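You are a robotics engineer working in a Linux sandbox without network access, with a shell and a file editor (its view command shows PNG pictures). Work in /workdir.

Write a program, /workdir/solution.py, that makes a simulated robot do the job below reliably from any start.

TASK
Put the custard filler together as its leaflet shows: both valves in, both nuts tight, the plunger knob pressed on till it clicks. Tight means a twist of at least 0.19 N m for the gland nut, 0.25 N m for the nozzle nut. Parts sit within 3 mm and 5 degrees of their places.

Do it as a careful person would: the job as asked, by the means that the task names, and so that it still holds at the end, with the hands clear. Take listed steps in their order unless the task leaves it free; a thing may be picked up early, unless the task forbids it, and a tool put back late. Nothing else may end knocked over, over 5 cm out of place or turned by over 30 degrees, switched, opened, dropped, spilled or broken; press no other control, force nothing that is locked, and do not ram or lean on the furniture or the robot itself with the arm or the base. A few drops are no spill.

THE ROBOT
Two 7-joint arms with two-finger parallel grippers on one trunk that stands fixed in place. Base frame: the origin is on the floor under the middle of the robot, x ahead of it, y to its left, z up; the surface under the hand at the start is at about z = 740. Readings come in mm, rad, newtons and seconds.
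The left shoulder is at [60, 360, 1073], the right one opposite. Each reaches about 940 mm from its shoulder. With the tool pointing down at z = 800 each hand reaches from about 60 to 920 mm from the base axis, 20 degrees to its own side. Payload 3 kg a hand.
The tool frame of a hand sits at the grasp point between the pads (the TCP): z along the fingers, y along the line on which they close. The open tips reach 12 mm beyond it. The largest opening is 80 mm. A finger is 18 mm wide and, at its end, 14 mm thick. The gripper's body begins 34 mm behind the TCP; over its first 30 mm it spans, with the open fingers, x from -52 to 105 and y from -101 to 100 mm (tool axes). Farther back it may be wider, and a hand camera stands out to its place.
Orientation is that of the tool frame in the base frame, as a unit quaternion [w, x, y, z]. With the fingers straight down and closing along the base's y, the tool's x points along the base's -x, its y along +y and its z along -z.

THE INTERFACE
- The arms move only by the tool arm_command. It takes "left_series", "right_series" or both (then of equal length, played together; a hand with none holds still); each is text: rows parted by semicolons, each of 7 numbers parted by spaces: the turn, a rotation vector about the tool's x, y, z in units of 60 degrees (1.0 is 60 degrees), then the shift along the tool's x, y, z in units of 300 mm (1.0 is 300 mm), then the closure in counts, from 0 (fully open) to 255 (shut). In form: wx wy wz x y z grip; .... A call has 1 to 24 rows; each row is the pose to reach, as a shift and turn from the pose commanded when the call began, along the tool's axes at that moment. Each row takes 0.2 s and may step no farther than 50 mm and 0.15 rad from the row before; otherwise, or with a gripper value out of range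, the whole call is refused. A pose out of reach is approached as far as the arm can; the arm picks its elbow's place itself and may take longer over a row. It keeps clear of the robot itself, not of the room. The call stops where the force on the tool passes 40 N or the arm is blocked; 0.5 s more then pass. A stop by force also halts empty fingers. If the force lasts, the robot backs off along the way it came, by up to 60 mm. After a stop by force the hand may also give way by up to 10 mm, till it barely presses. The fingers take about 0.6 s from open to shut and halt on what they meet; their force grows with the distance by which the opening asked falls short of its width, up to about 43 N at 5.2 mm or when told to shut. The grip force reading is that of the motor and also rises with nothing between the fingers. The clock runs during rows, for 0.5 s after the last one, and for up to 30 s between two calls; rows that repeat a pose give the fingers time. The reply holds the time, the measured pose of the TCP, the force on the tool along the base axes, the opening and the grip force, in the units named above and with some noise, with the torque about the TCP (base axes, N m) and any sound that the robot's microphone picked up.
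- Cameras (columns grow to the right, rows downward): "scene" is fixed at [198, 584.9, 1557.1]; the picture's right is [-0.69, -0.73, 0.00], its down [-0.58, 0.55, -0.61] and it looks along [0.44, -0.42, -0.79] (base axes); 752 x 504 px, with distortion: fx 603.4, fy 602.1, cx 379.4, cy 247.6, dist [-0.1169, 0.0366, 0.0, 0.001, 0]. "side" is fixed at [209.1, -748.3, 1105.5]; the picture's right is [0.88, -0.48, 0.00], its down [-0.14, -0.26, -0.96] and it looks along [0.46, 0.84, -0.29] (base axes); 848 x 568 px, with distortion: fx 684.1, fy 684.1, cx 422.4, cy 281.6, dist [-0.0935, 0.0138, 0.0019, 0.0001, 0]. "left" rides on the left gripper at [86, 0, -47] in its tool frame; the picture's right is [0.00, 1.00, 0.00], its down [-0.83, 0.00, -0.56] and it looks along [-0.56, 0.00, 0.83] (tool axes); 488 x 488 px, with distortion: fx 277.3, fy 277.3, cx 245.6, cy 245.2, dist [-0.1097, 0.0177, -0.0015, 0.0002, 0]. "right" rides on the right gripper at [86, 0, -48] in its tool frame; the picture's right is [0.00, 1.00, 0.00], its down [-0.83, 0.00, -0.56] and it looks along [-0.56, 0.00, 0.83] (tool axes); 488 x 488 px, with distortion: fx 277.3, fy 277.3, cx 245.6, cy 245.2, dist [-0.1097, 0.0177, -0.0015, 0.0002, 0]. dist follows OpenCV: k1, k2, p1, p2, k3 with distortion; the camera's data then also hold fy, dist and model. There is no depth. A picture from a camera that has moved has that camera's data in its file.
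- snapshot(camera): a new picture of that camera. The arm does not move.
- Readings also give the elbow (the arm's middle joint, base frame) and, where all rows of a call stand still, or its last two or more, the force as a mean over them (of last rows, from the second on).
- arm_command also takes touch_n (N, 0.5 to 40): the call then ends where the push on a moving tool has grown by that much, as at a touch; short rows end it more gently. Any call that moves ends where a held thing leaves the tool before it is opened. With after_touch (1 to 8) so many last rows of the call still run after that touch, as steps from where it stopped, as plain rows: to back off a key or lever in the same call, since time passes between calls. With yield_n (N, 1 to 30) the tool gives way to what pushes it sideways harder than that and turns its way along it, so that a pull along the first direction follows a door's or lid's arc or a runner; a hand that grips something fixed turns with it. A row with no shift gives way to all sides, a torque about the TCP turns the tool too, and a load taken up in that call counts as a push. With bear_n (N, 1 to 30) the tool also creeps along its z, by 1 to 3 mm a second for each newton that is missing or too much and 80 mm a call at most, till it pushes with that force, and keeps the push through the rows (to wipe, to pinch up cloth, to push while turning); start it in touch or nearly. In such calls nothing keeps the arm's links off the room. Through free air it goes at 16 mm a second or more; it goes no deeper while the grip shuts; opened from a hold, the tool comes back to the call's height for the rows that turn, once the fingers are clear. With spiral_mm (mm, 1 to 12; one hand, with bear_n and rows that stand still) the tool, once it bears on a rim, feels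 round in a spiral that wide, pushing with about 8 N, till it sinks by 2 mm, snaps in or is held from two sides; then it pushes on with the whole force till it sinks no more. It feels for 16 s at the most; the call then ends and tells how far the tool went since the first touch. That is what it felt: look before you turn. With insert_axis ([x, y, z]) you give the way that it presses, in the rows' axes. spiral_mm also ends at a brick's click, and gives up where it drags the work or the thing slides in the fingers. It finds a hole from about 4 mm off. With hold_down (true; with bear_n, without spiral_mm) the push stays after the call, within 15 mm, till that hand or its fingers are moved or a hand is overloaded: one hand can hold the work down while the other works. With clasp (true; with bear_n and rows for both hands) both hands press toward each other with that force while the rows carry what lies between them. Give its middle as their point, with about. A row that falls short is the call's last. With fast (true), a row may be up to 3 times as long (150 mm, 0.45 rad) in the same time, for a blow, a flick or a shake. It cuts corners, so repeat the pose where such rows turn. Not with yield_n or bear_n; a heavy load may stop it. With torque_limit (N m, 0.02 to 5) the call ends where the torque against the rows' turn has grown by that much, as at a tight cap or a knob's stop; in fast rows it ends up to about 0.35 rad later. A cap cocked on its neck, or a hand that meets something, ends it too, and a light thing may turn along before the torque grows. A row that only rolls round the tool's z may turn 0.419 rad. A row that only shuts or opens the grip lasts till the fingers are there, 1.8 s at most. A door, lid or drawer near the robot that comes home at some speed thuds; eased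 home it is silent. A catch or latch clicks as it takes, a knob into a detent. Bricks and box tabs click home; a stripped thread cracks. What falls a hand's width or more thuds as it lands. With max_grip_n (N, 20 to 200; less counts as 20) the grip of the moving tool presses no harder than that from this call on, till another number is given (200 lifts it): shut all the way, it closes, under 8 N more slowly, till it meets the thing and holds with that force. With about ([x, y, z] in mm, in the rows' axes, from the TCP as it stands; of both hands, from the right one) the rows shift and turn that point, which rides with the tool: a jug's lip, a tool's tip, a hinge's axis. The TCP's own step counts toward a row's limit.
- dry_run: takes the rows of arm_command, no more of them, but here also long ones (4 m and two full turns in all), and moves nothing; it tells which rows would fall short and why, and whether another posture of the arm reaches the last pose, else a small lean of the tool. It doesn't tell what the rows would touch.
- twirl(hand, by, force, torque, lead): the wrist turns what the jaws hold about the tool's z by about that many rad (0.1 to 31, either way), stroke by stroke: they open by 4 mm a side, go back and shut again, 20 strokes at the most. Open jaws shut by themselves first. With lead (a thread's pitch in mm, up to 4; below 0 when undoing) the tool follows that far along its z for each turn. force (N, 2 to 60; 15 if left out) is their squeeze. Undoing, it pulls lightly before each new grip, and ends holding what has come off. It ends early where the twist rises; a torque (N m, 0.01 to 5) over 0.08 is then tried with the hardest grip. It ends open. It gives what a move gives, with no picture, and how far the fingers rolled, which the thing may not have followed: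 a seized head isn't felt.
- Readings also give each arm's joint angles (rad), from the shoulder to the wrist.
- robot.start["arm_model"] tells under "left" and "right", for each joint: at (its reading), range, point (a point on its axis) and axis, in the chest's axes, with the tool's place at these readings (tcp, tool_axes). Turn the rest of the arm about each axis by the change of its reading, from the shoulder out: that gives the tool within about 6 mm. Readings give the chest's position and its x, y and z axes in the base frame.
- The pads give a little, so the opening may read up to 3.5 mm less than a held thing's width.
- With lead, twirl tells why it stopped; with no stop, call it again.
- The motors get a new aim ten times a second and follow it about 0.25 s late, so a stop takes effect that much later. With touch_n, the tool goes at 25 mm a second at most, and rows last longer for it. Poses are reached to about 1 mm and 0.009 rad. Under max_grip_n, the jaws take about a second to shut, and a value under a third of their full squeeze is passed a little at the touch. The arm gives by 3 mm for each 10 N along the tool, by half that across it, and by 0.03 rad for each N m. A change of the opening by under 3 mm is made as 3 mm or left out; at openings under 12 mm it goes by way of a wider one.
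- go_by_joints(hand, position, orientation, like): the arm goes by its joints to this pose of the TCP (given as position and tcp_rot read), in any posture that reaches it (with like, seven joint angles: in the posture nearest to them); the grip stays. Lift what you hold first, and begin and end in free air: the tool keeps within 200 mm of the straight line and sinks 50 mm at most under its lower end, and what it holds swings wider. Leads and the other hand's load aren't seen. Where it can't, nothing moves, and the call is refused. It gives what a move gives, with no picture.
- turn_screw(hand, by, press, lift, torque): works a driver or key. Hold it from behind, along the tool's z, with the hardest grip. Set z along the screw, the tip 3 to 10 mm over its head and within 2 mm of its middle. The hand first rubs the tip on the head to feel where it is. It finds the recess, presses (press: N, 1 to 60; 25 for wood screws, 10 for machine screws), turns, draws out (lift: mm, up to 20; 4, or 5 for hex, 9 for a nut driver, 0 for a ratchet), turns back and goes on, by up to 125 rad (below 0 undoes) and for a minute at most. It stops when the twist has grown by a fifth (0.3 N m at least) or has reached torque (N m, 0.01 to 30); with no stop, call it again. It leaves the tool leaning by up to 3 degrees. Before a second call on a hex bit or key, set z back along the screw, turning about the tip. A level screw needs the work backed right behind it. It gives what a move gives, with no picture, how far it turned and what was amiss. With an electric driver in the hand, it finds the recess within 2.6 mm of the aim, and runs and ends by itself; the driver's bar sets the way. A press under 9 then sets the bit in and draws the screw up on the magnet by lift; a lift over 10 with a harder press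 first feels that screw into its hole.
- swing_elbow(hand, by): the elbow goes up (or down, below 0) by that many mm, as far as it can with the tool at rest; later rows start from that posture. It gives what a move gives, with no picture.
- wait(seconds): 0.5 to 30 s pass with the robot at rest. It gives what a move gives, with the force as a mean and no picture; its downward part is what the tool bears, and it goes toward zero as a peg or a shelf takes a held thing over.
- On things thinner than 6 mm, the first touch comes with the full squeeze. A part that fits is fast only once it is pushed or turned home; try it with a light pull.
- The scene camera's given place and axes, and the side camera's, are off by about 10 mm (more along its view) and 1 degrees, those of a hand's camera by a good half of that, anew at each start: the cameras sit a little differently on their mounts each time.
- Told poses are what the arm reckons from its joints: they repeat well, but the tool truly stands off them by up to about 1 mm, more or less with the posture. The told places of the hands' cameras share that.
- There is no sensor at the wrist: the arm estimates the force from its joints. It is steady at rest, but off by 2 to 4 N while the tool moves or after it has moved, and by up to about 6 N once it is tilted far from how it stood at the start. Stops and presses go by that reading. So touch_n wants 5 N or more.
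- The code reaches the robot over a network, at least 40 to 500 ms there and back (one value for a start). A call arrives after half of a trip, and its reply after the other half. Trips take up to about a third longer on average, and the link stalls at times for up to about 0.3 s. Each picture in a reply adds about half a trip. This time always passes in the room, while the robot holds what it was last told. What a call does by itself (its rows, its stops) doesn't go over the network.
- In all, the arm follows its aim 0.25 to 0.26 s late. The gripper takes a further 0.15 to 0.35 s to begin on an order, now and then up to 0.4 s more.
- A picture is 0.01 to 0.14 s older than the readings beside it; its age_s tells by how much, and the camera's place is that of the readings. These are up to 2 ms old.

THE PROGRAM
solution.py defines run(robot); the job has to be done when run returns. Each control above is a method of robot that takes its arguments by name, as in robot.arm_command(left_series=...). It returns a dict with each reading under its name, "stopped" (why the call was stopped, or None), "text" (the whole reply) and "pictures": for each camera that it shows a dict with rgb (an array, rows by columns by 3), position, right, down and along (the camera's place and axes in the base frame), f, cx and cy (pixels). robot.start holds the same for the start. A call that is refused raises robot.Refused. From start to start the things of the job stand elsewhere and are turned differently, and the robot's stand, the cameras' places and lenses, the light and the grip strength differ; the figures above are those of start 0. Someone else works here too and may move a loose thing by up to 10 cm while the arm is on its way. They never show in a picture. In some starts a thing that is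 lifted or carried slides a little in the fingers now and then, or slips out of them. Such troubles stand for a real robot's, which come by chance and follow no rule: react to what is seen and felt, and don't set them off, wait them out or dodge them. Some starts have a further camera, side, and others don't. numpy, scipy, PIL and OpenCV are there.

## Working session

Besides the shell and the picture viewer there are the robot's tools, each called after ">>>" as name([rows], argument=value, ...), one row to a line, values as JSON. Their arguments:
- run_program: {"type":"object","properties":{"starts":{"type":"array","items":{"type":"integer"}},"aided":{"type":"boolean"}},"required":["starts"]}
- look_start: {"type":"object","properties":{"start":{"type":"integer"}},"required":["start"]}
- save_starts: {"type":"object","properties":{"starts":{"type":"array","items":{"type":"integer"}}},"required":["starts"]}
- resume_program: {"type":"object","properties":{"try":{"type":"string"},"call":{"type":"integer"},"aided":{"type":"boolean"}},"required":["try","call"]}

Start 0 reads:
clock: 0.0
left_position: [530.2, 218.9, 1103.4]
left_tcp_rot: [0.0, 0.0, 1.0, 0.0]
left_contact_force: [0.0, 0.0, 0.0]
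left_torque: [0.0, 0.0, 0.0]
left_width: 80.0
left_finger_force: 0.1
left_joint angles: [0.176, -0.194, 0.11, 2.203, 0.024, 1.133, 0.274]
left_elbow: [78.1, 348.0, 1398.9]
right_position: [496.8, -141.3, 1009.9]
right_tcp_rot: [0.0, -0.001, 1.0, 0.0]
right_contact_force: [0.0, 0.0, 0.0]
right_torque: [0.0, 0.0, 0.0]
right_width: 80.0
right_finger_force: 0.1
right_joint angles: [0.372, -0.099, 0.091, 2.353, 0.012, 0.888, 0.454]
right_elbow: [103.9, -335.0, 1396.0]
chest position: [-0.1, 0.2, 1072.9]
chest axes: [[1.0, 0.0004, 0.0], [-0.0004, 1.0, 0.0], [0.0, 0.0, 1.0]]
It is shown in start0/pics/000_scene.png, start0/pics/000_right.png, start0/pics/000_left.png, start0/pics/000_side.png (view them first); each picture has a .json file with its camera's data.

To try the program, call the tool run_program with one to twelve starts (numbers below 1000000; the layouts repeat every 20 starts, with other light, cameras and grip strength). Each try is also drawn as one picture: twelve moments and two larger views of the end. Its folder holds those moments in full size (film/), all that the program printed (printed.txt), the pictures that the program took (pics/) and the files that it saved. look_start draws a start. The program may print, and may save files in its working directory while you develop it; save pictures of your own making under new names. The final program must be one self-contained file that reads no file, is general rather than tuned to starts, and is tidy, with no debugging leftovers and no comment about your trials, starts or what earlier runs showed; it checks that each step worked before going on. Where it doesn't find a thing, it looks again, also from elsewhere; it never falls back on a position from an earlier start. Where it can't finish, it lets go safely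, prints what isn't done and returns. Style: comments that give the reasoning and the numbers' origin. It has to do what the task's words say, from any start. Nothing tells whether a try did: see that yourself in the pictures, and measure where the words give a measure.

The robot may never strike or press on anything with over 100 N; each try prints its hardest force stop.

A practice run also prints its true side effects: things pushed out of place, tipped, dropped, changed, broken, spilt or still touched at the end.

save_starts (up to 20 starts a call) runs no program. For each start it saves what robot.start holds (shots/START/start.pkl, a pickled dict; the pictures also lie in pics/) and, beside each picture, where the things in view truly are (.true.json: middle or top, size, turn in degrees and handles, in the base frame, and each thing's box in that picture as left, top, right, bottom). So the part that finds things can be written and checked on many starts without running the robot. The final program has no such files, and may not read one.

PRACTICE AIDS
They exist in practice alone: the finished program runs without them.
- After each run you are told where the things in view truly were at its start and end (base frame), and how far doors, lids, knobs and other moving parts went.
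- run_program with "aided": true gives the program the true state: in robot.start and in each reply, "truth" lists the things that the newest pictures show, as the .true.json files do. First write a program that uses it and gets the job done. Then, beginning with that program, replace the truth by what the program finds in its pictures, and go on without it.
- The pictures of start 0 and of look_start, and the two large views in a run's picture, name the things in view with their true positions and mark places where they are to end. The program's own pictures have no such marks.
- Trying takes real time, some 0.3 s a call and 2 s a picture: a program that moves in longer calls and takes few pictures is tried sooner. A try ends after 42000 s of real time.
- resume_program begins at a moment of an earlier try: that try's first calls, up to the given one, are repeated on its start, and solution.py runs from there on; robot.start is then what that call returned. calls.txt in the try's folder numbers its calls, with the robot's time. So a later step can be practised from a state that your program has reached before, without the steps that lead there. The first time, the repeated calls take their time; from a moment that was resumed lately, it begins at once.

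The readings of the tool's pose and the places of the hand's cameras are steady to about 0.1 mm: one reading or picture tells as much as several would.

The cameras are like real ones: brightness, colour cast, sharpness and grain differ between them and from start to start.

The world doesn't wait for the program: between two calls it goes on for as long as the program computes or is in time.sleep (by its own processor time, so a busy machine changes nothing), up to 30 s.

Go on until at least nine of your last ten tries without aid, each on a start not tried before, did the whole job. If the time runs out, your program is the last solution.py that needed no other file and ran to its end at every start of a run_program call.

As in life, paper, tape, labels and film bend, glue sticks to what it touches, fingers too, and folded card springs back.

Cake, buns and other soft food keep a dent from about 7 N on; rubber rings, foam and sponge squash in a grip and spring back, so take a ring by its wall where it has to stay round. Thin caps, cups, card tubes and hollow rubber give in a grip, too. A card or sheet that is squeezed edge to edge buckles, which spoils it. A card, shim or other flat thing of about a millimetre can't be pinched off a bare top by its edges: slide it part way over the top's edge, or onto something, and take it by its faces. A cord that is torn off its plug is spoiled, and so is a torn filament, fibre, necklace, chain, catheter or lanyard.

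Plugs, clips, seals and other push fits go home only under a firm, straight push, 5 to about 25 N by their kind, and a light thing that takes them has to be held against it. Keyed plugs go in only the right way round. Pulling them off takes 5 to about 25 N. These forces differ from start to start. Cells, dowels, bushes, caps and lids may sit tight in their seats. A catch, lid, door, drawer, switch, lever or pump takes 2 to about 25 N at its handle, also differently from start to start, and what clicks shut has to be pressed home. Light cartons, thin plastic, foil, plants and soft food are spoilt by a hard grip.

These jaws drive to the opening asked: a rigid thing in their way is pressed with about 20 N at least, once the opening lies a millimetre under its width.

```bash
cd /workdir; ls -laR . | head -50; cat start0/pics/*.json | head -150; nproc; free -g
```

```text
.:
total 16
drwxr-xr-x  4 agent agent 4096 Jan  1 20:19 .
drwxr-xr-x 22 root  root  4096 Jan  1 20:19 ..
drwxr-xr-x  2 agent agent 4096 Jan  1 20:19 pics
drwxr-xr-x  3 agent agent 4096 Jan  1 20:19 start0

./pics:
total 8
drwxr-xr-x 2 agent agent 4096 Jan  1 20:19 .
drwxr-xr-x 4 agent agent 4096 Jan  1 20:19 ..

./start0:
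total 12
drwxr-xr-x 3 agent agent 4096 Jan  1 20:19 .
drwxr-xr-x 4 agent agent 4096 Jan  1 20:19 ..
drwxr-xr-x 2 agent agent 4096 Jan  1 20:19 pics

./start0/pics:
total 1748
drwxr-xr-x 2 agent agent   4096 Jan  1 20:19 .
drwxr-xr-x 3 agent agent   4096 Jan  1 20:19 ..
-rw-r--r-- 1 agent agent    273 Jan  1  1970 000_left.json
-rw-r--r-- 1 agent agent 313058 Jan  1  1970 000_left.png
-rw-r--r-- 1 agent agent    271 Jan  1  1970 000_right.json
-rw-r--r-- 1 agent agent 296854 Jan  1  1970 000_right.png
-rw-r--r-- 1 agent agent    270 Jan  1  1970 000_scene.json
-rw-r--r-- 1 agent agent 521717 Jan  1  1970 000_scene.png
-rw-r--r-- 1 agent agent    273 Jan  1  1970 000_side.json
-rw-r--r-- 1 agent agent 623854 Jan  1  1970 000_side.png
{"position": [444.1, 219.3, 1150.9], "right": [0.0012, 1.0, 0.0002], "down": [0.8273, -0.0012, 0.5619], "along": [0.5619, -0.0005, -0.8273], "f": 277.3, "cx": 245.6, "cy": 245.2, "fy": 277.3, "dist": [-0.1097, 0.0177, -0.0015, 0.0002, 0], "model": "radial", "age_s": 0.021}{"position": [412.3, -142.0, 1058.3], "right": [-0.0004, 1.0, 0.0005], "down": [0.8279, -0.0, 0.5609], "along": [0.5609, 0.0007, -0.8279], "f": 277.3, "cx": 245.6, "cy": 245.2, "fy": 277.3, "dist": [-0.1097, 0.0177, -0.0015, 0.0002, 0], "model": "radial", "age_s": 0.043}{"position": [198.0, 584.9, 1557.1], "right": [-0.6874, -0.7263, 0.0], "down": [-0.5772, 0.5463, -0.607], "along": [0.4408, -0.4172, -0.7947], "f": 603.4, "cx": 379.4, "cy": 247.6, "fy": 602.1, "dist": [-0.1169, 0.0366, 0.0, 0.001, 0], "model": "radial", "age_s": 0.051}{"position": [209.1, -748.3, 1105.5], "right": [0.8788, -0.4771, 0.0], "down": [-0.1408, -0.2592, -0.9555], "along": [0.4559, 0.8397, -0.295], "f": 684.1, "cx": 422.4, "cy": 281.6, "fy": 684.1, "dist": [-0.0935, 0.0138, 0.0019, 0.0001, 0], "model":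 "radial", "age_s": 0.03}2
               total        used        free      shared  buff/cache   available
Mem:               3           0           3           0           0           3
Swap:              0           0           0
```

View /workdir/start0/pics/000_scene.png

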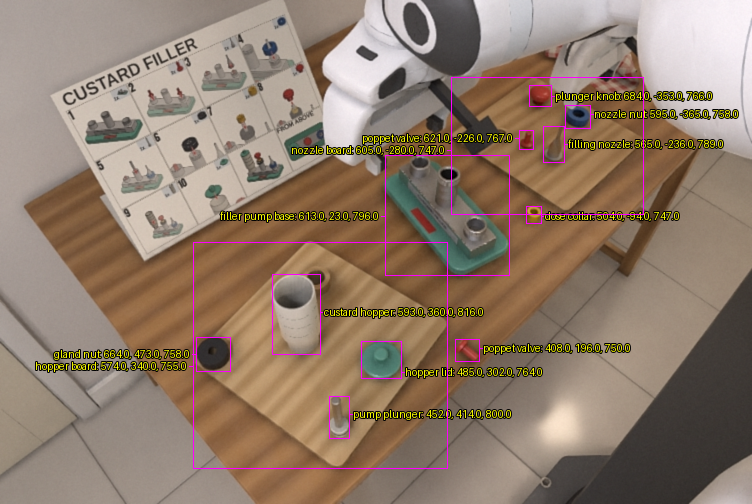

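View /workdir/start0/pics/000_right.png

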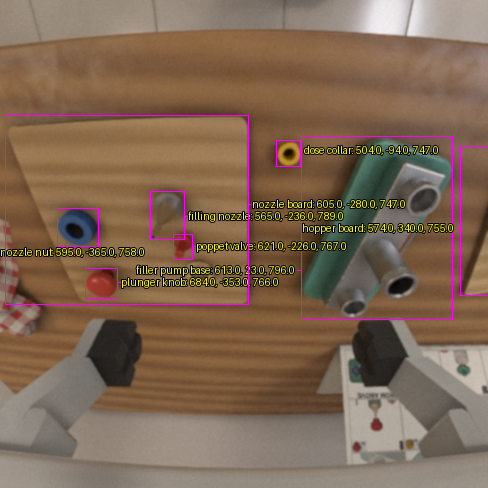

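View /workdir/start0/pics/000_left.png

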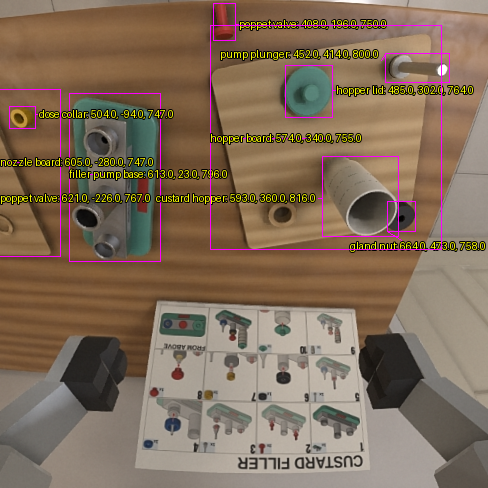

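View /workdir/start0/pics/000_side.png

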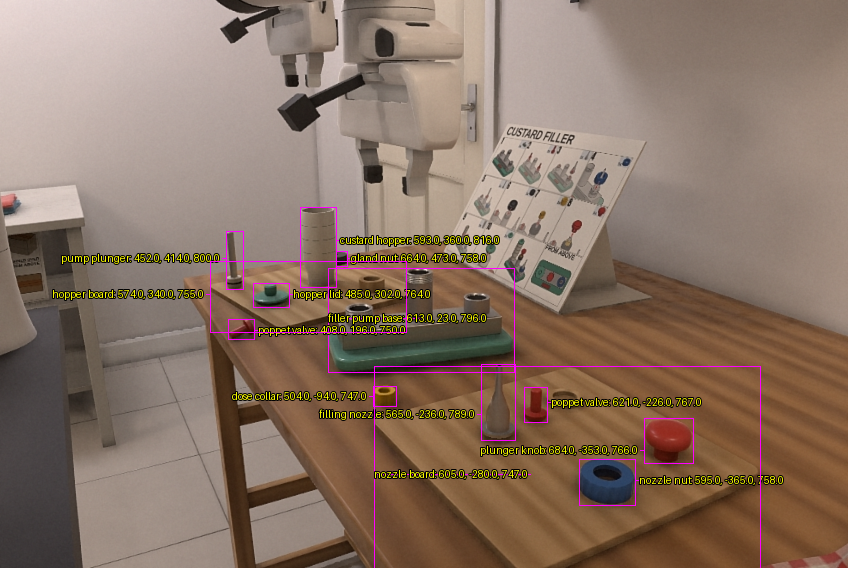

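>>> save_starts(starts=[0,1,2,3,4,5,6,7,8,9,10,11,12,13,14,15,16,17,18,19])

```text
shots/0: start.pkl, pics/000_scene.true.json, pics/000_right.true.json, pics/000_left.true.json, pics/000_side.true.json
shots/1: start.pkl, pics/000_scene.true.json, pics/000_right.true.json, pics/000_left.true.json, pics/000_side.true.json
shots/2: start.pkl, pics/000_scene.true.json, pics/000_right.true.json, pics/000_left.true.json, pics/000_side.true.json
shots/3: start.pkl, pics/000_scene.true.json, pics/000_right.true.json, pics/000_left.true.json, pics/000_side.true.json
shots/4: start.pkl, pics/000_scene.true.json, pics/000_right.true.json, pics/000_left.true.json, pics/000_side.true.json
shots/5: start.pkl, pics/000_scene.true.json, pics/000_right.true.json, pics/000_left.true.json, pics/000_side.true.json
shots/6: start.pkl, pics/000_scene.true.json, pics/000_right.true.json, pics/000_left.true.json, pics/000_side.true.json
shots/7: start.pkl, pics/000_scene.true.json, pics/000_right.true.json, pics/000_left.true.json, pics/000_side.true.json
shots/8: start.pkl, pics/000_scene.true.json, pics/000_right.true.json, pics/000_left.true.json, pics/000_side.true.json
shots/9: start.pkl, pics/000_scene.true.json, pics/000_right.true.json, pics/000_left.true.json, pics/000_side.true.json
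shots/10: start.pkl, pics/000_scene.true.json, pics/000_right.true.json, pics/000_left.true.json, pics/000_side.true.json
shots/11: start.pkl, pics/000_scene.true.json, pics/000_right.true.json, pics/000_left.true.json, pics/000_side.true.json
shots/12: start.pkl, pics/000_scene.true.json, pics/000_right.true.json, pics/000_left.true.json, pics/000_side.true.json
shots/13: start.pkl, pics/000_scene.true.json, pics/000_right.true.json, pics/000_left.true.json, pics/000_side.true.json
shots/14: start.pkl, pics/000_scene.true.json, pics/000_right.true.json, pics/000_left.true.json, pics/000_side.true.json
shots/15: start.pkl, pics/000_scene.true.json, pics/000_right.true.json, pics/000_left.true.json, pics/000_side.true.json
shots/16: start.pkl, pics/000_scene.true.json, pics/000_right.true.json, pics/000_left.true.json, pics/000_side.true.json
shots/17: start.pkl, pics/000_scene.true.json, pics/000_right.true.json, pics/000_left.true.json, pics/000_side.true.json
shots/18: start.pkl, pics/000_scene.true.json, pics/000_right.true.json, pics/000_left.true.json, pics/000_side.true.json
shots/19: start.pkl, pics/000_scene.true.json, pics/000_right.true.json, pics/000_left.true.json, pics/000_side.true.json
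```

```bash
cd /workdir; ls shots/0 shots/0/pics; cat shots/0/pics/000_scene.true.json; echo; python3 -c "
import pickle
d=pickle.load(open('shots/0/start.pkl','rb'))
for k,v in d.items():
    if k=='pictures':
        for c,p in v.items(): print(c,{a:(b.shape if hasattr(b,'shape') else b) for a,b in p.items()})
    else: print(k,repr(v)[:3000])
"; python3 -V; pip list 2>/dev/null
```

```text
shots/0:
pics
start.pkl

shots/0/pics:
000_left.json
000_left.png
000_left.true.json
000_right.json
000_right.png
000_right.true.json
000_scene.json
000_scene.png
000_scene.true.json
000_side.json
000_side.png
000_side.true.json
{"time_s": 0.0, "things": [{"name": "filler pump base", "centre": [613.0, 23.0, 796.0], "size": [244.0, 116.0, 113.0], "yaw": 166.0, "tilt": 0, "foot_top_z": [740.0, 853.0], "box": [385, 155, 509, 275]}, {"name": "poppet valve", "centre": [408.0, 196.0, 750.0], "size": [25.0, 25.0, 34.0], "yaw": 77.0, "tilt": 104, "foot_top_z": [729.0, 770.0], "box": [455, 339, 479, 361]}, {"name": "poppet valve", "centre": [621.0, -226.0, 767.0], "size": [25.0, 25.0, 34.0], "yaw": -15.0, "tilt": 0, "foot_top_z": [750.0, 784.0], "box": [519, 130, 533, 149]}, {"name": "pump plunger", "centre": [452.0, 414.0, 800.0], "size": [26.0, 26.0, 100.0], "yaw": -7.0, "tilt": 0, "foot_top_z": [750.0, 850.0], "box": [329, 396, 349, 438]}, {"name": "dose collar", "centre": [504.0, -94.0, 747.0], "size": [25.0, 25.0, 15.0], "yaw": 71.0, "tilt": 0, "foot_top_z": [740.0, 755.0], "box": [526, 206, 541, 223]}, {"name": "filling nozzle", "centre": [565.0, -236.0, 789.0], "size": [35.0, 35.0, 78.0], "yaw": -12.0, "tilt": 0, "foot_top_z": [750.0, 828.0], "box": [543, 126, 564, 162]}, {"name": "custard hopper", "centre": [593.0, 360.0, 816.0], "size": [58.0, 58.0, 132.0], "yaw": 112.0, "tilt": 0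, "foot_top_z": [750.0, 882.0], "box": [272, 274, 320, 354]}, {"name": "hopper lid", "centre": [485.0, 302.0, 764.0], "size": [59.0, 59.0, 29.0], "yaw": -79.0, "tilt": 0, "foot_top_z": [750.0, 779.0], "box": [361, 341, 401, 378]}, {"name": "gland nut", "centre": [664.0, 473.0, 758.0], "size": [48.0, 48.0, 17.0], "yaw": -165.0, "tilt": 0, "foot_top_z": [750.0, 767.0], "box": [196, 337, 230, 371]}, {"name": "plunger knob", "centre": [684.0, -353.0, 766.0], "size": [44.0, 44.0, 33.0], "yaw": 86.0, "tilt": 0, "foot_top_z": [750.0, 783.0], "box": [529, 85, 551, 106]}, {"name": "nozzle nut", "centre": [595.0, -365.0, 758.0], "size": [48.0, 48.0, 17.0], "yaw": -90.0, "tilt": 0, "foot_top_z": [750.0, 767.0], "box": [565, 105, 590, 128]}, {"name": "nozzle board", "centre": [605.0, -280.0, 747.0], "size": [280.0, 280.0, 15.0], "yaw": -90.0, "tilt": 0, "foot_top_z": [740.0, 755.0], "box": [451, 77, 643, 214]}, {"name": "hopper board", "centre": [574.0, 340.0, 755.0], "size": [280.0, 280.0, 30.0], "yaw": -80.0, "tilt": 0, "foot_top_z": [740.0, 770.0], "box": [193, 242, 447, 468]}]}
stopped None
text 'clock: 0.0\nleft_position: [530.2, 218.9, 1103.4]\nleft_tcp_rot: [0.0, 0.0, 1.0, 0.0]\nleft_contact_force: [0.0, 0.0, 0.0]\nleft_torque: [0.0, 0.0, 0.0]\nleft_width: 80.0\nleft_finger_force: 0.1\nleft_joint angles: [0.176, -0.194, 0.11, 2.203, 0.024, 1.133, 0.274]\nleft_elbow: [78.1, 348.0, 1398.9]\nright_position: [496.8, -141.3, 1009.9]\nright_tcp_rot: [0.0, -0.001, 1.0, 0.0]\nright_contact_force: [0.0, 0.0, 0.0]\nright_torque: [0.0, 0.0, 0.0]\nright_width: 80.0\nright_finger_force: 0.1\nright_joint angles: [0.372, -0.099, 0.091, 2.353, 0.012, 0.888, 0.454]\nright_elbow: [103.9, -335.0, 1396.0]\nchest position: [-0.1, 0.2, 1072.9]\nchest axes: [[1.0, 0.0004, 0.0], [-0.0004, 1.0, 0.0],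 [0.0, 0.0, 1.0]]'
clock 0.0
left_position [530.2, 218.9, 1103.4]
left_tcp_rot [0.0, 0.0, 1.0, 0.0]
left_contact_force [0.0, 0.0, 0.0]
left_torque [0.0, 0.0, 0.0]
left_width 80.0
left_finger_force 0.1
left_joint angles [0.176, -0.194, 0.11, 2.203, 0.024, 1.133, 0.274]
left_elbow [78.1, 348.0, 1398.9]
right_position [496.8, -141.3, 1009.9]
right_tcp_rot [0.0, -0.001, 1.0, 0.0]
right_contact_force [0.0, 0.0, 0.0]
right_torque [0.0, 0.0, 0.0]
right_width 80.0
right_finger_force 0.1
right_joint angles [0.372, -0.099, 0.091, 2.353, 0.012, 0.888, 0.454]
right_elbow [103.9, -335.0, 1396.0]
chest position [-0.1, 0.2, 1072.9]
chest axes [[1.0, 0.0004, 0.0], [-0.0004, 1.0, 0.0], [0.0, 0.0, 1.0]]
scene {'position': (3,), 'right': (3,), 'down': (3,), 'along': (3,), 'f': 603.4, 'cx': 379.4, 'cy': 247.6, 'fy': 602.1, 'dist': (5,), 'model': 'radial', 'age_s': 0.051, 'rgb': (504, 752, 3)}
right {'position': (3,), 'right': (3,), 'down': (3,), 'along': (3,), 'f': 277.3, 'cx': 245.6, 'cy': 245.2, 'fy': 277.3, 'dist': (5,), 'model': 'radial', 'age_s': 0.043, 'rgb': (488, 488, 3)}
left {'position': (3,), 'right': (3,), 'down': (3,), 'along': (3,), 'f': 277.3, 'cx': 245.6, 'cy': 245.2, 'fy': 277.3, 'dist': (5,), 'model': 'radial', 'age_s': 0.021, 'rgb': (488, 488, 3)}
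side {'position': (3,), 'right': (3,), 'down': (3,), 'along': (3,), 'f': 684.1, 'cx': 422.4, 'cy': 281.6, 'fy': 684.1, 'dist': (5,), 'model': 'radial', 'age_s': 0.03, 'rgb': (568, 848, 3)}
arm_model {'left': {'at': [0.1761, -0.19408, 0.10926, 2.20243, 0.02356, 1.13202, 0.27367], 'range': [[-2.86234, 2.86234], [-1.72788, 1.72788], [-2.86234, 2.86234], [0.10472, 3.03687], [-2.86234, 2.86234], [-0.57596, 3.12414], [-3.64774, 2.07694]], 'point': [[60.0, 360.0, 0.0], [60.0, 360.0, 0.0], [0.0, 370.7, 310.1], [77.7, 347.7, 325.9], [445.6, 242.5, 237.5], [445.6, 242.5, 237.5], [530.3, 218.7, 130.5]], 'axis': [[0.0, 0.0, -1.0], [0.1753, 0.9845, 0.0], [0.1898, -0.0338, -0.9812], [0.2795, 0.9599, 0.021], [-0.8717, 0.2445, 0.4247], [0.27, 0.9629, -0.0003], [-0.0001, 0.0004, 1.0]], 'slides': [False, False, False, False, False, False, False], 'tcp': [530.3, 218.7, 30.5], 'tool_axes': [[-1.0, -0.0004, -0.0001], [-0.0004, 1.0, -0.0004], [0.0001, -0.0004, -1.0]]}, 'right': {'at': [0.37176, -0.09931, 0.09128, 2.3534, 0.01187, 0.88802, 0.45291], 'range': [[-2.86234, 2.86234], [-1.72788, 1.72788], [-2.86234, 2.86234], [0.10472, 3.03687], [-2.86234, 2.86234], [-0.57596, 3.12414], [-3.64774, 2.07694]], 'point': [[60.0, -360.0, 0.0], [60.0, -360.0, 0.0], [30.8, -371.4, 314.4], [104.3, -334.7, 322.6], [418.0, -180.0, 144.0], [418.0, -180.0, 144.0], [497.0, -141.3, 36.9]], 'axis': [[0.0, 0.0, 1.0], [-0.3632, 0.9317, 0.0], [-0.0923, -0.036, 0.9951], [-0.4463, 0.8949, -0.009], [0.6963, 0.3409, -0.6316], [-0.4396, 0.8982, 0.0002], [-0.0008, -0.0002, -1.0]], 'slides': [False, False, False, False, False, False, False], 'tcp': [496.9, -141.4, -63.1], 'tool_axes': [[-1.0, -0.0022, 0.0008], [-0.0022, 1.0, -0.0002], [-0.0008, -0.0002, -1.0]]}}
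Python 3.13.15
```

```bash
cd /workdir; cat > summ.py <<'E'
import json,glob,pickle
for s in range(20):
    T={}
    d=pickle.load(open(f'shots/{s}/start.pkl','rb'))
    print('---',s,list(d['pictures']),d['left_position'],d['right_position'],d['left_tcp_rot'],d['right_tcp_rot'], d['chest position'])
    for f in sorted(glob.glob(f'shots/{s}/pics/*.true.json')):
        for t in json.load(open(f))['things']:
            T[(t['name'],tuple(t['centre']))]=t
    for k in sorted(T):
        t=T[k]; print('  ',t['name'].ljust(17),[int(v) for v in t['centre']],[int(v) for v in t['size']],int(t['yaw']),t['tilt'],int(t['foot_top_z'][0]))
E
python3 summ.py; python3 -c "
import cv2,scipy,numpy,PIL; print(cv2.__version__,scipy.__version__,numpy.__version__,PIL.__version__)
try:
    import matplotlib; print('mpl')
except Exception as e: print(e)
for m in ['torch','sklearn','numba','skimage','mujoco']:
    try: __import__(m); print(m)
    except Exception as e: print(e)
"; which gcc g++ cc
```

```text
--- 0 ['scene', 'right', 'left', 'side'] [530.2, 218.9, 1103.4] [496.8, -141.3, 1009.9] [0.0, 0.0, 1.0, 0.0] [0.0, -0.001, 1.0, 0.0] [-0.1, 0.2, 1072.9]
   custard hopper    [593, 360, 816] [58, 58, 132] 112 0 750
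   dose collar       [504, -94, 747] [25, 25, 15] 71 0 740
   filler pump base  [613, 23, 796] [244, 116, 113] 166 0 740
   filling nozzle    [565, -236, 789] [35, 35, 78] -12 0 750
   gland nut         [664, 473, 758] [48, 48, 17] -165 0 750
   hopper board      [574, 340, 755] [280, 280, 30] -80 0 740
   hopper lid        [485, 302, 764] [59, 59, 29] -79 0 750
   nozzle board      [605, -280, 747] [280, 280, 15] -90 0 740
   nozzle nut        [595, -365, 758] [48, 48, 17] -90 0 750
   plunger knob      [684, -353, 766] [44, 44, 33] 86 0 750
   poppet valve      [408, 196, 750] [25, 25, 34] 77 104 729
   poppet valve      [621, -226, 767] [25, 25, 34] -15 0 750
   pump plunger      [452, 414, 800] [26, 26, 100] -7 0 750
--- 1 ['scene', 'right', 'left', 'side'] [581.0, 216.5, 1088.3] [531.0, -273.6, 1067.7] [0.001, -0.001, 1.0, 0.0] [0.0, -0.001, 1.0, 0.0] [0.1, -0.1, 1072.9]
   custard hopper    [739, 342, 816] [58, 58, 132] -91 0 750
   dose collar       [617, -251, 757] [25, 25, 15] -121 0 750
   filler pump base  [762, 29, 796] [244, 116, 113] -16 0 740
   filling nozzle    [706, -266, 789] [35, 35, 78] -167 0 750
   gland nut         [500, 309, 748] [48, 48, 17] -54 0 740
   hopper board      [673, 314, 755] [280, 280, 30] -91 0 740
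   hopper lid        [558, 388, 764] [59, 59, 29] -8 0 750
   nozzle board      [693, -334, 747] [280, 280, 15] -93 0 740
   nozzle nut        [657, -411, 758] [48, 48, 17] -38 0 750
   plunger knob      [748, -395, 766] [44, 44, 33] -178 0 750
   poppet valve      [737, 432, 767] [25, 25, 34] -152 0 750
   poppet valve      [760, -311, 767] [25, 25, 34] 80 0 750
   pump plunger      [871, 232, 750] [26, 26, 100] 84 95 728
--- 2 ['scene', 'right', 'left', 'side'] [534.8, 168.2, 1071.2] [485.1, -248.4, 1071.0] [0.0, 0.0, 1.0, 0.0] [0.0, 0.0, 1.0, 0.001] [-0.1, 0.0, 1073.0]
   custard hopper    [613, 361, 816] [58, 58, 132] 128 0 750
   dose collar       [397, -382, 753] [25, 25, 15] 89 90 740
   filler leaflet    [870, 173, 873] [420, 193, 265] -84 0 740
   filler pump base  [500, -28, 796] [244, 116, 113] 160 0 740
   filling nozzle    [554, -265, 789] [35, 35, 78] -52 0 750
   gland nut         [666, 179, 748] [48, 48, 17] 118 0 740
   hopper board      [532, 308, 755] [280, 280, 30] -108 0 740
   hopper lid        [459, 443, 764] [59, 59, 29] -174 0 750
   nozzle board      [555, -330, 747] [280, 280, 15] -90 0 740
   nozzle nut        [499, -393, 758] [48, 48, 17] 23 0 750
   plunger knob      [630, -360, 766] [44, 44, 33] -90 0 750
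   poppet valve      [495, -260, 767] [25, 25, 34] -90 0 750
   poppet valve      [587, 89, 750] [25, 25, 34] 166 104 731
   pump plunger      [446, 222, 800] [26, 26, 100] 157 0 750
--- 3 ['scene', 'right', 'left', 'side'] [655.2, 115.9, 1061.2] [539.6, -273.8, 1040.9] [0.0, 0.0, 1.0, 0.0] [0.0, -0.001, 1.0, 0.0] [-0.2, -0.1, 1072.9]
   custard hopper    [687, 242, 816] [58, 58, 132] -54 0 750
   dose collar       [536, -244, 747] [25, 25, 15] -37 0 740
   filler pump base  [697, -43, 796] [244, 116, 113] -170 0 740
   filling nozzle    [725, -413, 789] [35, 35, 78] -129 0 750
   gland nut         [771, 314, 758] [48, 48, 17] 101 0 750
   hopper board      [718, 199, 755] [280, 280, 30] -86 0 740
   hopper lid        [676, 113, 764] [59, 59, 29] 106 0 750
   nozzle board      [705, -431, 747] [280, 280, 15] -86 0 740
   nozzle nut        [710, -496, 758] [48, 48, 17] -149 0 750
   plunger knob      [786, -491, 766] [44, 44, 33] 169 0 750
   poppet valve      [539, -153, 757] [25, 25, 34] 81 0 740
   poppet valve      [667, -389, 767] [25, 25, 34] 152 0 750
   pump plunger      [532, 200, 790] [26, 26, 100] -112 0 740
--- 4 ['scene', 'right', 'left', 'side'] [615.6, 247.1, 1085.4] [551.2, -232.1, 1041.3] [-0.002, 0.002, 1.0, 0.001] [-0.001, -0.001, 1.0, 0.0] [0.0, -0.0, 1073.0]
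   custard hopper    [629, 371, 816] [58, 58, 132] -69 0 750
   dose collar       [622, -450, 757] [25, 25, 15] -5 0 750
   filler leaflet    [973, 185, 873] [420, 193, 265] -106 0 740
   filler pump base  [604, 16, 796] [244, 116, 113] -94 0 740
   filling nozzle    [618, -256, 789] [35, 35, 78] -48 0 750
   gland nut         [601, 459, 758] [48, 48, 17] -90 0 750
   hopper board      [636, 346, 755] [280, 280, 30] -80 0 740
   hopper lid        [504, 426, 764] [59, 59, 29] 76 0 750
   nozzle board      [579, -313, 747] [280, 280, 15] -98 0 740
   nozzle nut        [565, -324, 758] [48, 48, 17] 20 0 750
   plunger knob      [649, -353, 766] [44, 44, 33] -98 0 750
   poppet valve      [493, 51, 757] [25, 25, 34] 37 0 740
   poppet valve      [537, -254, 767] [25, 25, 34] -155 0 750
   pump plunger      [434, 295, 790] [26, 26, 100] -9 0 740
--- 5 ['scene', 'right', 'left', 'side'] [527.9, 156.9, 1002.1] [586.2, -285.4, 1040.8] [0.0, 0.0, 1.0, 0.0] [0.0, 0.0, 1.0, 0.0] [0.0, -0.1, 1072.9]
   custard hopper    [623, 297, 816] [58, 58, 132] -95 0 750
   dose collar       [485, -224, 757] [25, 25, 15] -94 0 750
   filler leaflet    [863, 225, 873] [420, 193, 265] -85 0 740
   filler pump base  [547, -20, 796] [244, 116, 113] 60 0 740
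   filling nozzle    [580, -264, 789] [35, 35, 78] -77 0 750
   gland nut         [560, 491, 748] [48, 48, 17] 180 0 740
   hopper board      [575, 322, 755] [280, 280, 30] -96 0 740
   hopper lid        [404, 302, 756] [59, 59, 29] -83 3 739
   nozzle board      [526, -348, 747] [280, 280, 15] -77 0 740
   nozzle nut        [501, -367, 758] [48, 48, 17] 99 0 750
   plunger knob      [610, -399, 766] [44, 44, 33] 117 0 750
   poppet valve      [489, -295, 767] [25, 25, 34] -169 0 750
   poppet valve      [489, 198, 767] [25, 25, 34] -113 0 750
   pump plunger      [713, -98, 790] [26, 26, 100] -7 0 740
--- 6 ['scene', 'right', 'left', 'side'] [565.9, 249.4, 1068.7] [540.2, -140.3, 1057.4] [0.0, 0.0, 1.0, 0.0] [0.0, 0.0, 1.0, 0.0] [-0.1, -0.0, 1073.0]
   custard hopper    [643, 466, 816] [58, 58, 132] -141 0 750
   dose collar       [684, -122, 757] [25, 25, 15] 78 0 750
   filler pump base  [672, 106, 796] [244, 116, 113] 7 0 740
   filling nozzle    [601, -169, 789] [35, 35, 78] 60 0 750
   gland nut         [462, 242, 755] [48, 48, 17] -26 18 740
   hopper board      [581, 391, 755] [280, 280, 30] -86 0 740
   hopper lid        [506, 491, 764] [59, 59, 29] -127 0 750
   nozzle board      [599, -237, 747] [280, 280, 15] -88 0 740
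   nozzle nut        [580, -253, 758] [48, 48, 17] 13 0 750
   plunger knob      [656, -290, 766] [44, 44, 33] -155 0 750
   poppet valve      [537, -169, 767] [25, 25, 34] -88 0 750
   poppet valve      [616, 229, 757] [25, 25, 34] -9 0 740
   pump plunger      [576, 306, 800] [26, 26, 100] -75 0 750
--- 7 ['scene', 'right', 'left', 'side'] [606.9, 39.8, 1091.2] [434.7, -314.2, 1038.9] [0.0, -0.001, 1.0, 0.0] [0.0, -0.003, 1.0, -0.002] [0.1, 0.0, 1073.2]
   custard hopper    [715, 214, 816] [58, 58, 132] -72 0 750
   dose collar       [573, -280, 753] [25, 25, 15] -79 30 739
   filler pump base  [614, -96, 796] [244, 116, 113] 76 0 740
   filling nozzle    [725, -360, 789] [35, 35, 78] -90 0 750
   gland nut         [786, -18, 748] [48, 48, 17] -175 0 740
   hopper board      [682, 221, 755] [280, 280, 30] -82 0 740
   hopper lid        [560, 177, 764] [59, 59, 29] 36 0 750
   nozzle board      [655, -430, 747] [280, 280, 15] -90 0 740
   nozzle nut        [662, -497, 758] [48, 48, 17] 75 0 750
   plunger knob      [730, -460, 766] [44, 44, 33] -90 0 750
   poppet valve      [618, -391, 767] [25, 25, 34] -84 0 750
   poppet valve      [808, 313, 767] [25, 25, 34] -177 0 750
   pump plunger      [475, 54, 790] [26, 26, 100] 164 0 740
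--- 8 ['scene', 'right', 'left', 'side'] [606.5, 138.1, 1046.4] [437.9, -274.8, 1049.8] [0.0, -0.001, 1.0, 0.0] [-0.001, 0.0, 1.0, 0.0] [-0.1, 0.0, 1072.8]
   custard hopper    [704, 339, 816] [58, 58, 132] 87 0 750
   dose collar       [569, -325, 757] [25, 25, 15] 38 0 750
   filler pump base  [684, -23, 796] [244, 116, 113] 148 0 740
   filling nozzle    [710, -283, 789] [35, 35, 78] 176 0 750
   gland nut         [544, 212, 758] [48, 48, 17] -79 0 750
   hopper board      [655, 277, 755] [280, 280, 30] -86 0 740
   hopper lid        [625, 142, 764] [59, 59, 29] 98 0 750
   nozzle board      [674, -326, 747] [280, 280, 15] -83 0 740
   nozzle nut        [674, -411, 758] [48, 48, 17] -83 0 750
   plunger knob      [638, -350, 766] [44, 44, 33] -178 0 750
   poppet valve      [483, 10, 757] [25, 25, 34] -35 0 740
   poppet valve      [606, -263, 767] [25, 25, 34] -83 0 750
   pump plunger      [587, 460, 790] [26, 26, 100] 104 0 740
--- 9 ['scene', 'right', 'left', 'side'] [640.1, 280.3, 1031.4] [636.4, -208.9, 1069.2] [0.0, 0.0, 1.0, 0.0] [0.0, 0.001, 1.0, 0.0] [0.1, -0.1, 1072.9]
   custard hopper    [736, 455, 816] [58, 58, 132] -69 0 750
   dose collar       [606, -214, 757] [25, 25, 15] 9 0 750
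   filler pump base  [763, 87, 796] [244, 116, 113] -16 0 740
   filling nozzle    [769, -173, 789] [35, 35, 78] -95 0 750
   gland nut         [558, 98, 748] [48, 48, 17] -155 0 740
   hopper board      [691, 379, 755] [280, 280, 30] -78 0 740
   hopper lid        [590, 474, 764] [59, 59, 29] -132 0 750
   nozzle board      [692, -237, 747] [280, 280, 15] -95 0 740
   nozzle nut        [662, -292, 758] [48, 48, 17] -171 0 750
   plunger knob      [742, -239, 766] [44, 44, 33] -20 0 750
   poppet valve      [659, -191, 767] [25, 25, 34] 90 0 750
   poppet valve      [820, 243, 757] [25, 25, 34] -41 0 740
   pump plunger      [755, 179, 761] [26, 26, 100] 5 80 734
--- 10 ['scene', 'right', 'left', 'side'] [530.9, 263.3, 1073.0] [515.5, -138.4, 1034.4] [-0.001, 0.0, 1.0, 0.001] [0.0, 0.0, 1.0, 0.0] [-0.1, 0.1, 1073.0]
   custard hopper    [722, 467, 816] [58, 58, 132] 155 0 750
   dose collar       [832, -95, 757] [25, 25, 15] 22 0 750
   filler pump base  [756, 61, 796] [244, 116, 113] 11 0 740
   filling nozzle    [775, -160, 789] [35, 35, 78] -90 0 750
   gland nut         [865, 313, 754] [48, 48, 17] -110 14 738
   hopper board      [705, 390, 755] [280, 280, 30] -90 0 740
   hopper lid        [663, 252, 764] [59, 59, 29] 167 0 750
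   nozzle board      [705, -230, 747] [280, 280, 15] -90 0 740
   nozzle nut        [695, -315, 758] [48, 48, 17] -90 0 750
   plunger knob      [691, -255, 766] [44, 44, 33] -89 0 750
   poppet valve      [545, 279, 757] [25, 25, 34] 81 0 740
   poppet valve      [692, -182, 767] [25, 25, 34] -95 0 750
   pump plunger      [818, 187, 790] [26, 26, 100] 84 0 740
--- 11 ['scene', 'right', 'left', 'side'] [671.5, 150.3, 1039.0] [450.3, -329.3, 1082.0] [0.0, -0.001, 1.0, 0.0] [0.0, 0.0, 1.0, 0.0] [-0.0, 0.0, 1073.0]
   custard hopper    [682, 189, 816] [58, 58, 132] -117 0 750
   dose collar       [481, -435, 747] [25, 25, 15] 25 0 740
   filler leaflet    [963, 94, 873] [420, 193, 265] -98 0 740
   filler pump base  [640, -125, 796] [244, 116, 113] -83 0 740
   filling nozzle    [725, -360, 789] [35, 35, 78] -90 0 750
   gland nut         [478, 167, 754] [48, 48, 17] 138 14 738
   hopper board      [640, 219, 755] [280, 280, 30] -94 0 740
   hopper lid        [636, 100, 764] [59, 59, 29] -39 0 750
   nozzle board      [655, -430, 747] [280, 280, 15] -90 0 740
   nozzle nut        [643, -478, 758] [48, 48, 17] 141 0 750
   plunger knob      [729, -433, 766] [44, 44, 33] 29 0 750
   poppet valve      [536, 43, 750] [25, 25, 34] 154 104 729
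   poppet valve      [626, -388, 767] [25, 25, 34] 1 0 750
   pump plunger      [730, 312, 800] [26, 26, 100] 68 0 750
--- 12 ['scene', 'right', 'left', 'side'] [632.4, 185.8, 1099.1] [472.4, -278.4, 1008.9] [0.0, -0.001, 1.0, -0.001] [0.0, 0.0, 1.0, 0.0] [0.1, 0.2, 1072.9]
   custard hopper    [732, 310, 816] [58, 58, 132] 69 0 750
   dose collar       [577, -177, 747] [25, 25, 15] -90 0 740
   filler pump base  [793, -19, 796] [244, 116, 113] -96 0 740
   filling nozzle    [697, -303, 789] [35, 35, 78] -90 0 750
   gland nut         [589, 270, 758] [48, 48, 17] -113 0 750
   hopper board      [724, 288, 755] [280, 280, 30] -79 0 740
   hopper lid        [601, 133, 762] [59, 59, 29] -1 22 736
   nozzle board      [755, -330, 747] [280, 280, 15] -90 0 740
   nozzle nut        [724, -418, 758] [48, 48, 17] 57 0 750
   plunger knob      [821, -340, 766] [44, 44, 33] -100 0 750
   poppet valve      [695, -260, 767] [25, 25, 34] -90 0 750
   poppet valve      [885, 181, 767] [25, 25, 34] 97 0 750
   pump plunger      [627, 489, 749] [26, 26, 100] 4 97 725
--- 13 ['scene', 'right', 'left', 'side'] [556.4, 273.6, 997.5] [585.8, -314.4, 1037.4] [0.0, -0.001, 1.0, 0.0] [0.001, 0.0, 1.0, 0.0] [0.1, 0.1, 1072.8]
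4.12.0 1.16.1 2.3.5 12.3.0
No module named 'matplotlib'
No module named 'torch'
No module named 'sklearn'
No module named 'numba'
No module named 'skimage'
mujocoTraceback (most recent call last):
  File "/workdir/summ.py", line 10, in <module>
    t=T[k]; print('  ',t['name'].ljust(17),[int(v) for v in t['centre']],[int(v) for v in t['size']],int(t['yaw']),t['tilt'],int(t['foot_top_z'][0]))
                                                                                          ~^^^^^^^^
KeyError: 'size'
which: no gcc in (/usr/local/sbin:/usr/local/bin:/usr/sbin:/usr/bin:/sbin:/bin)
which: no g++ in (/usr/local/sbin:/usr/local/bin:/usr/sbin:/usr/bin:/sbin:/bin)
which: no cc in (/usr/local/sbin:/usr/local/bin:/usr/sbin:/usr/bin:/sbin:/bin)
```

```bash
cd /workdir; cat > summ.py <<'E'
import json,glob,pickle,sys
for s in map(int,sys.argv[1:]):
    T={}
    d=pickle.load(open(f'shots/{s}/start.pkl','rb'))
    print('---',s,list(d['pictures']),d['left_position'],d['right_position'])
    for f in sorted(glob.glob(f'shots/{s}/pics/*.true.json')):
        for t in json.load(open(f))['things']:
            if 'size' not in t: print(t); continue
            T[(t['name'],tuple(t['centre']))]=t
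    for k in sorted(T):
        t=T[k]; print('  ',t['name'].ljust(17),[int(v) for v in t['centre']],int(t['yaw']),t['tilt'],int(t['foot_top_z'][0]))
E
python3 summ.py 13 14 15 16 17 18 19
python3 - <<'E'
import cv2,numpy as np
for k in range(2):
    ims=[]
    for s in range(k*10,k*10+10):
        im=cv2.imread(f'/workdir/shots/{s}/pics/000_scene.png'); print(im.shape,end=' '); im=cv2.resize(im,(600,402),interpolation=cv2.INTER_AREA); cv2.putText(im,str(s),(5,30),0,1,(0,255,255),2); ims.append(im)
    ims+= [np.zeros_like(ims[0])]*2
    cv2.imwrite(f'/workdir/pics/ov{k}.png',np.vstack([np.hstack(ims[i*3:i*3+3]) for i in range(4)]))
E
```

```text
--- 13 ['scene', 'right', 'left', 'side'] [556.4, 273.6, 997.5] [585.8, -314.4, 1037.4]
{'name': 'checked napkin', 'centre': [775.0, -594.0, 758.0], 'corners': [[616.0, -570.0, 753.0], [871.0, -652.0, 741.0], [871.0, -538.0, 762.0], [645.0, -485.0, 741.0]], 'top_z': 796.0, 'own_corners': [[812.0, -561.0, 741.0], [871.0, -652.0, 741.0], [787.0, -691.0, 741.0], [645.0, -485.0, 741.0]], 'lies_open': 0.28}
{'name': 'checked napkin', 'centre': [775.0, -594.0, 758.0], 'corners': [[616.0, -570.0, 753.0], [871.0, -652.0, 741.0], [871.0, -538.0, 762.0], [645.0, -485.0, 741.0]], 'top_z': 796.0, 'own_corners': [[812.0, -561.0, 741.0], [871.0, -652.0, 741.0], [787.0, -691.0, 741.0], [645.0, -485.0, 741.0]], 'lies_open': 0.28, 'box': [5, 172, 128, 323]}
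{'name': 'checked napkin', 'centre': [775.0, -594.0, 758.0], 'corners': [[616.0, -570.0, 753.0], [871.0, -652.0, 741.0], [871.0, -538.0, 762.0], [645.0, -485.0, 741.0]], 'top_z': 796.0, 'own_corners': [[812.0, -561.0, 741.0], [871.0, -652.0, 741.0], [787.0, -691.0, 741.0], [645.0, -485.0, 741.0]], 'lies_open': 0.28, 'box': [295, 99, 383, 138]}
{'name': 'checked napkin', 'centre': [775.0, -594.0, 758.0], 'corners': [[616.0, -570.0, 753.0], [871.0, -652.0, 741.0], [871.0, -538.0, 762.0], [645.0, -485.0, 741.0]], 'top_z': 796.0, 'own_corners': [[812.0, -561.0, 741.0], [871.0, -652.0, 741.0], [787.0, -691.0, 741.0], [645.0, -485.0, 741.0]], 'lies_open': 0.28, 'box': [760, 450, 855, 574]}
   custard hopper    [718, 367, 816] -19 0 750
   dose collar       [818, -142, 747] 171 0 740
   filler pump base  [714, 52, 796] -94 0 740
   filling nozzle    [630, -268, 789] -3 0 750
   gland nut         [503, 154, 748] 134 0 740
   hopper board      [672, 359, 755] -84 0 740
   hopper lid        [576, 477, 764] -13 0 750
   nozzle board      [655, -280, 747] -90 0 740
   nozzle nut        [645, -365, 758] -90 0 750
   plunger knob      [730, -310, 766] -90 0 750
   poppet valve      [480, 341, 757] 145 0 740
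   poppet valve      [655, -215, 767] 127 0 750
   pump plunger      [517, 29, 790] 177 0 740
--- 14 ['scene', 'right', 'left', 'side'] [592.3, 354.6, 1015.0] [595.9, -200.4, 1026.8]
   custard hopper    [737, 457, 816] -32 0 750
   dose collar       [647, -27, 747] -143 0 740
   filler pump base  [749, 79, 796] 96 0 740
   filling nozzle    [825, -160, 789] -90 0 750
   gland nut         [830, 410, 758] -131 0 750
   hopper board      [735, 438, 755] -86 0 740
   hopper lid        [781, 588, 763] -23 26 732
   nozzle board      [755, -230, 747] -90 0 740
   nozzle nut        [745, -315, 758] -90 0 750
   plunger knob      [830, -260, 766] -90 0 750
   poppet valve      [717, -204, 767] 78 0 750
   poppet valve      [913, 538, 750] 68 104 729
   pump plunger      [587, 206, 790] -129 0 740
--- 15 ['scene', 'right', 'left', 'side'] [492.7, 177.3, 1047.8] [569.9, -316.3, 1049.2]
   custard hopper    [699, 308, 816] -93 0 750
   dose collar       [701, -169, 752] -2 90 737
   filler pump base  [660, 25, 796] -18 0 740
   filling nozzle    [725, -260, 789] -90 0 750
   gland nut         [483, 325, 755] -63 17 737
   hopper board      [633, 281, 755] -93 0 740
   hopper lid        [670, 413, 764] -40 0 750
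   nozzle board      [655, -330, 747] -90 0 740
   nozzle nut        [635, -324, 758] 90 0 750
   plunger knob      [693, -398, 766] -122 0 750
   poppet valve      [688, -316, 767] -8 0 750
   poppet valve      [750, 150, 767] 175 0 750
   pump plunger      [751, -126, 790] -88 0 740
--- 16 ['scene', 'right', 'left', 'side'] [535.6, 152.8, 1079.5] [515.3, -827.9, 1007.8]
   custard hopper    [780, 320, 816] -98 0 750
   dose collar       [583, -250, 747] -177 0 740
   filler pump base  [695, -6, 796] 165 0 740
   filling nozzle    [795, -299, 789] -158 0 750
   gland nut         [769, 431, 758] 95 0 750
   hopper board      [712, 300, 755] -98 0 740
   hopper lid        [664, 430, 764] 118 0 750
   nozzle nut        [745, -415, 758] -90 0 750
   plunger knob      [814, -384, 766] -142 0 750
   poppet valve      [674, 217, 767] -54 0 750
   poppet valve      [721, -320, 767] 75 0 750
   pump plunger      [563, 100, 750] -166 95 730
--- 17 ['scene', 'right', 'left', 'side'] [597.6, 233.1, 1060.6] [558.1, -240.9, 1072.7]
   custard hopper    [661, 324, 816] -88 0 750
   dose collar       [752, -207, 757] -26 0 750
   filler leaflet    [960, 170, 873] -104 0 740
   filler pump base  [658, -22, 796] -91 0 740
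   filling nozzle    [590, -329, 789] 63 0 750
   gland nut         [491, 340, 758] -167 0 750
   hopper board      [597, 291, 755] -88 0 740
   hopper lid        [474, 211, 764] 156 0 750
   nozzle board      [655, -330, 747] -90 0 740
   nozzle nut        [645, -415, 758] -90 0 750
   plunger knob      [707, -329, 766] 60 0 750
   poppet valve      [550, -29, 757] 64 0 740
   poppet valve      [624, -267, 767] 37 0 750
   pump plunger      [557, 187, 800] -131 0 750
--- 18 ['scene', 'right', 'left', 'side'] [608.7, 186.0, 1042.7] [516.9, -302.2, 1030.4]
   custard hopper    [720, 203, 816] 31 0 750
   dose collar       [588, -244, 747] -174 0 740
   filler pump base  [769, -79, 796] -101 0 740
   filling nozzle    [794, -328, 789] 126 0 750
   gland nut         [565, 119, 755] 1 17 740
   hopper board      [720, 217, 755] -92 0 740
   hopper lid        [562, 231, 760] -61 16 735
   nozzle board      [755, -380, 747] -90 0 740
   nozzle nut        [717, -474, 758] -66 0 750
   plunger knob      [766, -402, 766] -102 0 750
   poppet valve      [693, 112, 767] 84 0 750
   poppet valve      [726, -344, 767] 158 0 750
   pump plunger      [640, 29, 790] -81 0 740
--- 19 ['scene', 'right', 'left', 'side'] [595.9, 166.6, 1068.8] [475.7, -324.7, 1077.4]
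   custard hopper    [593, 289, 816] 61 0 750
   dose collar       [436, -406, 757] 67 0 750
   filler leaflet    [883, 208, 873] -86 0 740
   filler pump base  [575, -20, 796] -90 0 740
   filling nozzle    [518, -265, 789] -125 0 750
   gland nut         [485, 186, 758] -121 0 750
   hopper board      [564, 302, 755] -107 0 740
   hopper lid        [458, 56, 754] 53 0 740
   nozzle board      [551, -332, 747] -92 0 740
   nozzle nut        [526, -415, 758] -171 0 750
   plunger knob      [603, -410, 766] 91 0 750
   poppet valve      [573, -303, 767] 142 0 750
   poppet valve      [603, 163, 767] -24 0 750
   pump plunger      [671, 221, 800] -79 0 750
(504, 752, 3) (504, 752, 3) (504, 752, 3) (504, 752, 3) (504, 752, 3) (504, 752, 3) (504, 752, 3) (504, 752, 3) (504, 752, 3) (504, 752, 3) (504, 752, 3) (504, 752, 3) (504, 752, 3) (504, 752, 3) (504, 752, 3) (504, 752, 3) (504, 752, 3) (504, 752, 3) (504, 752, 3) (504, 752, 3) 
```

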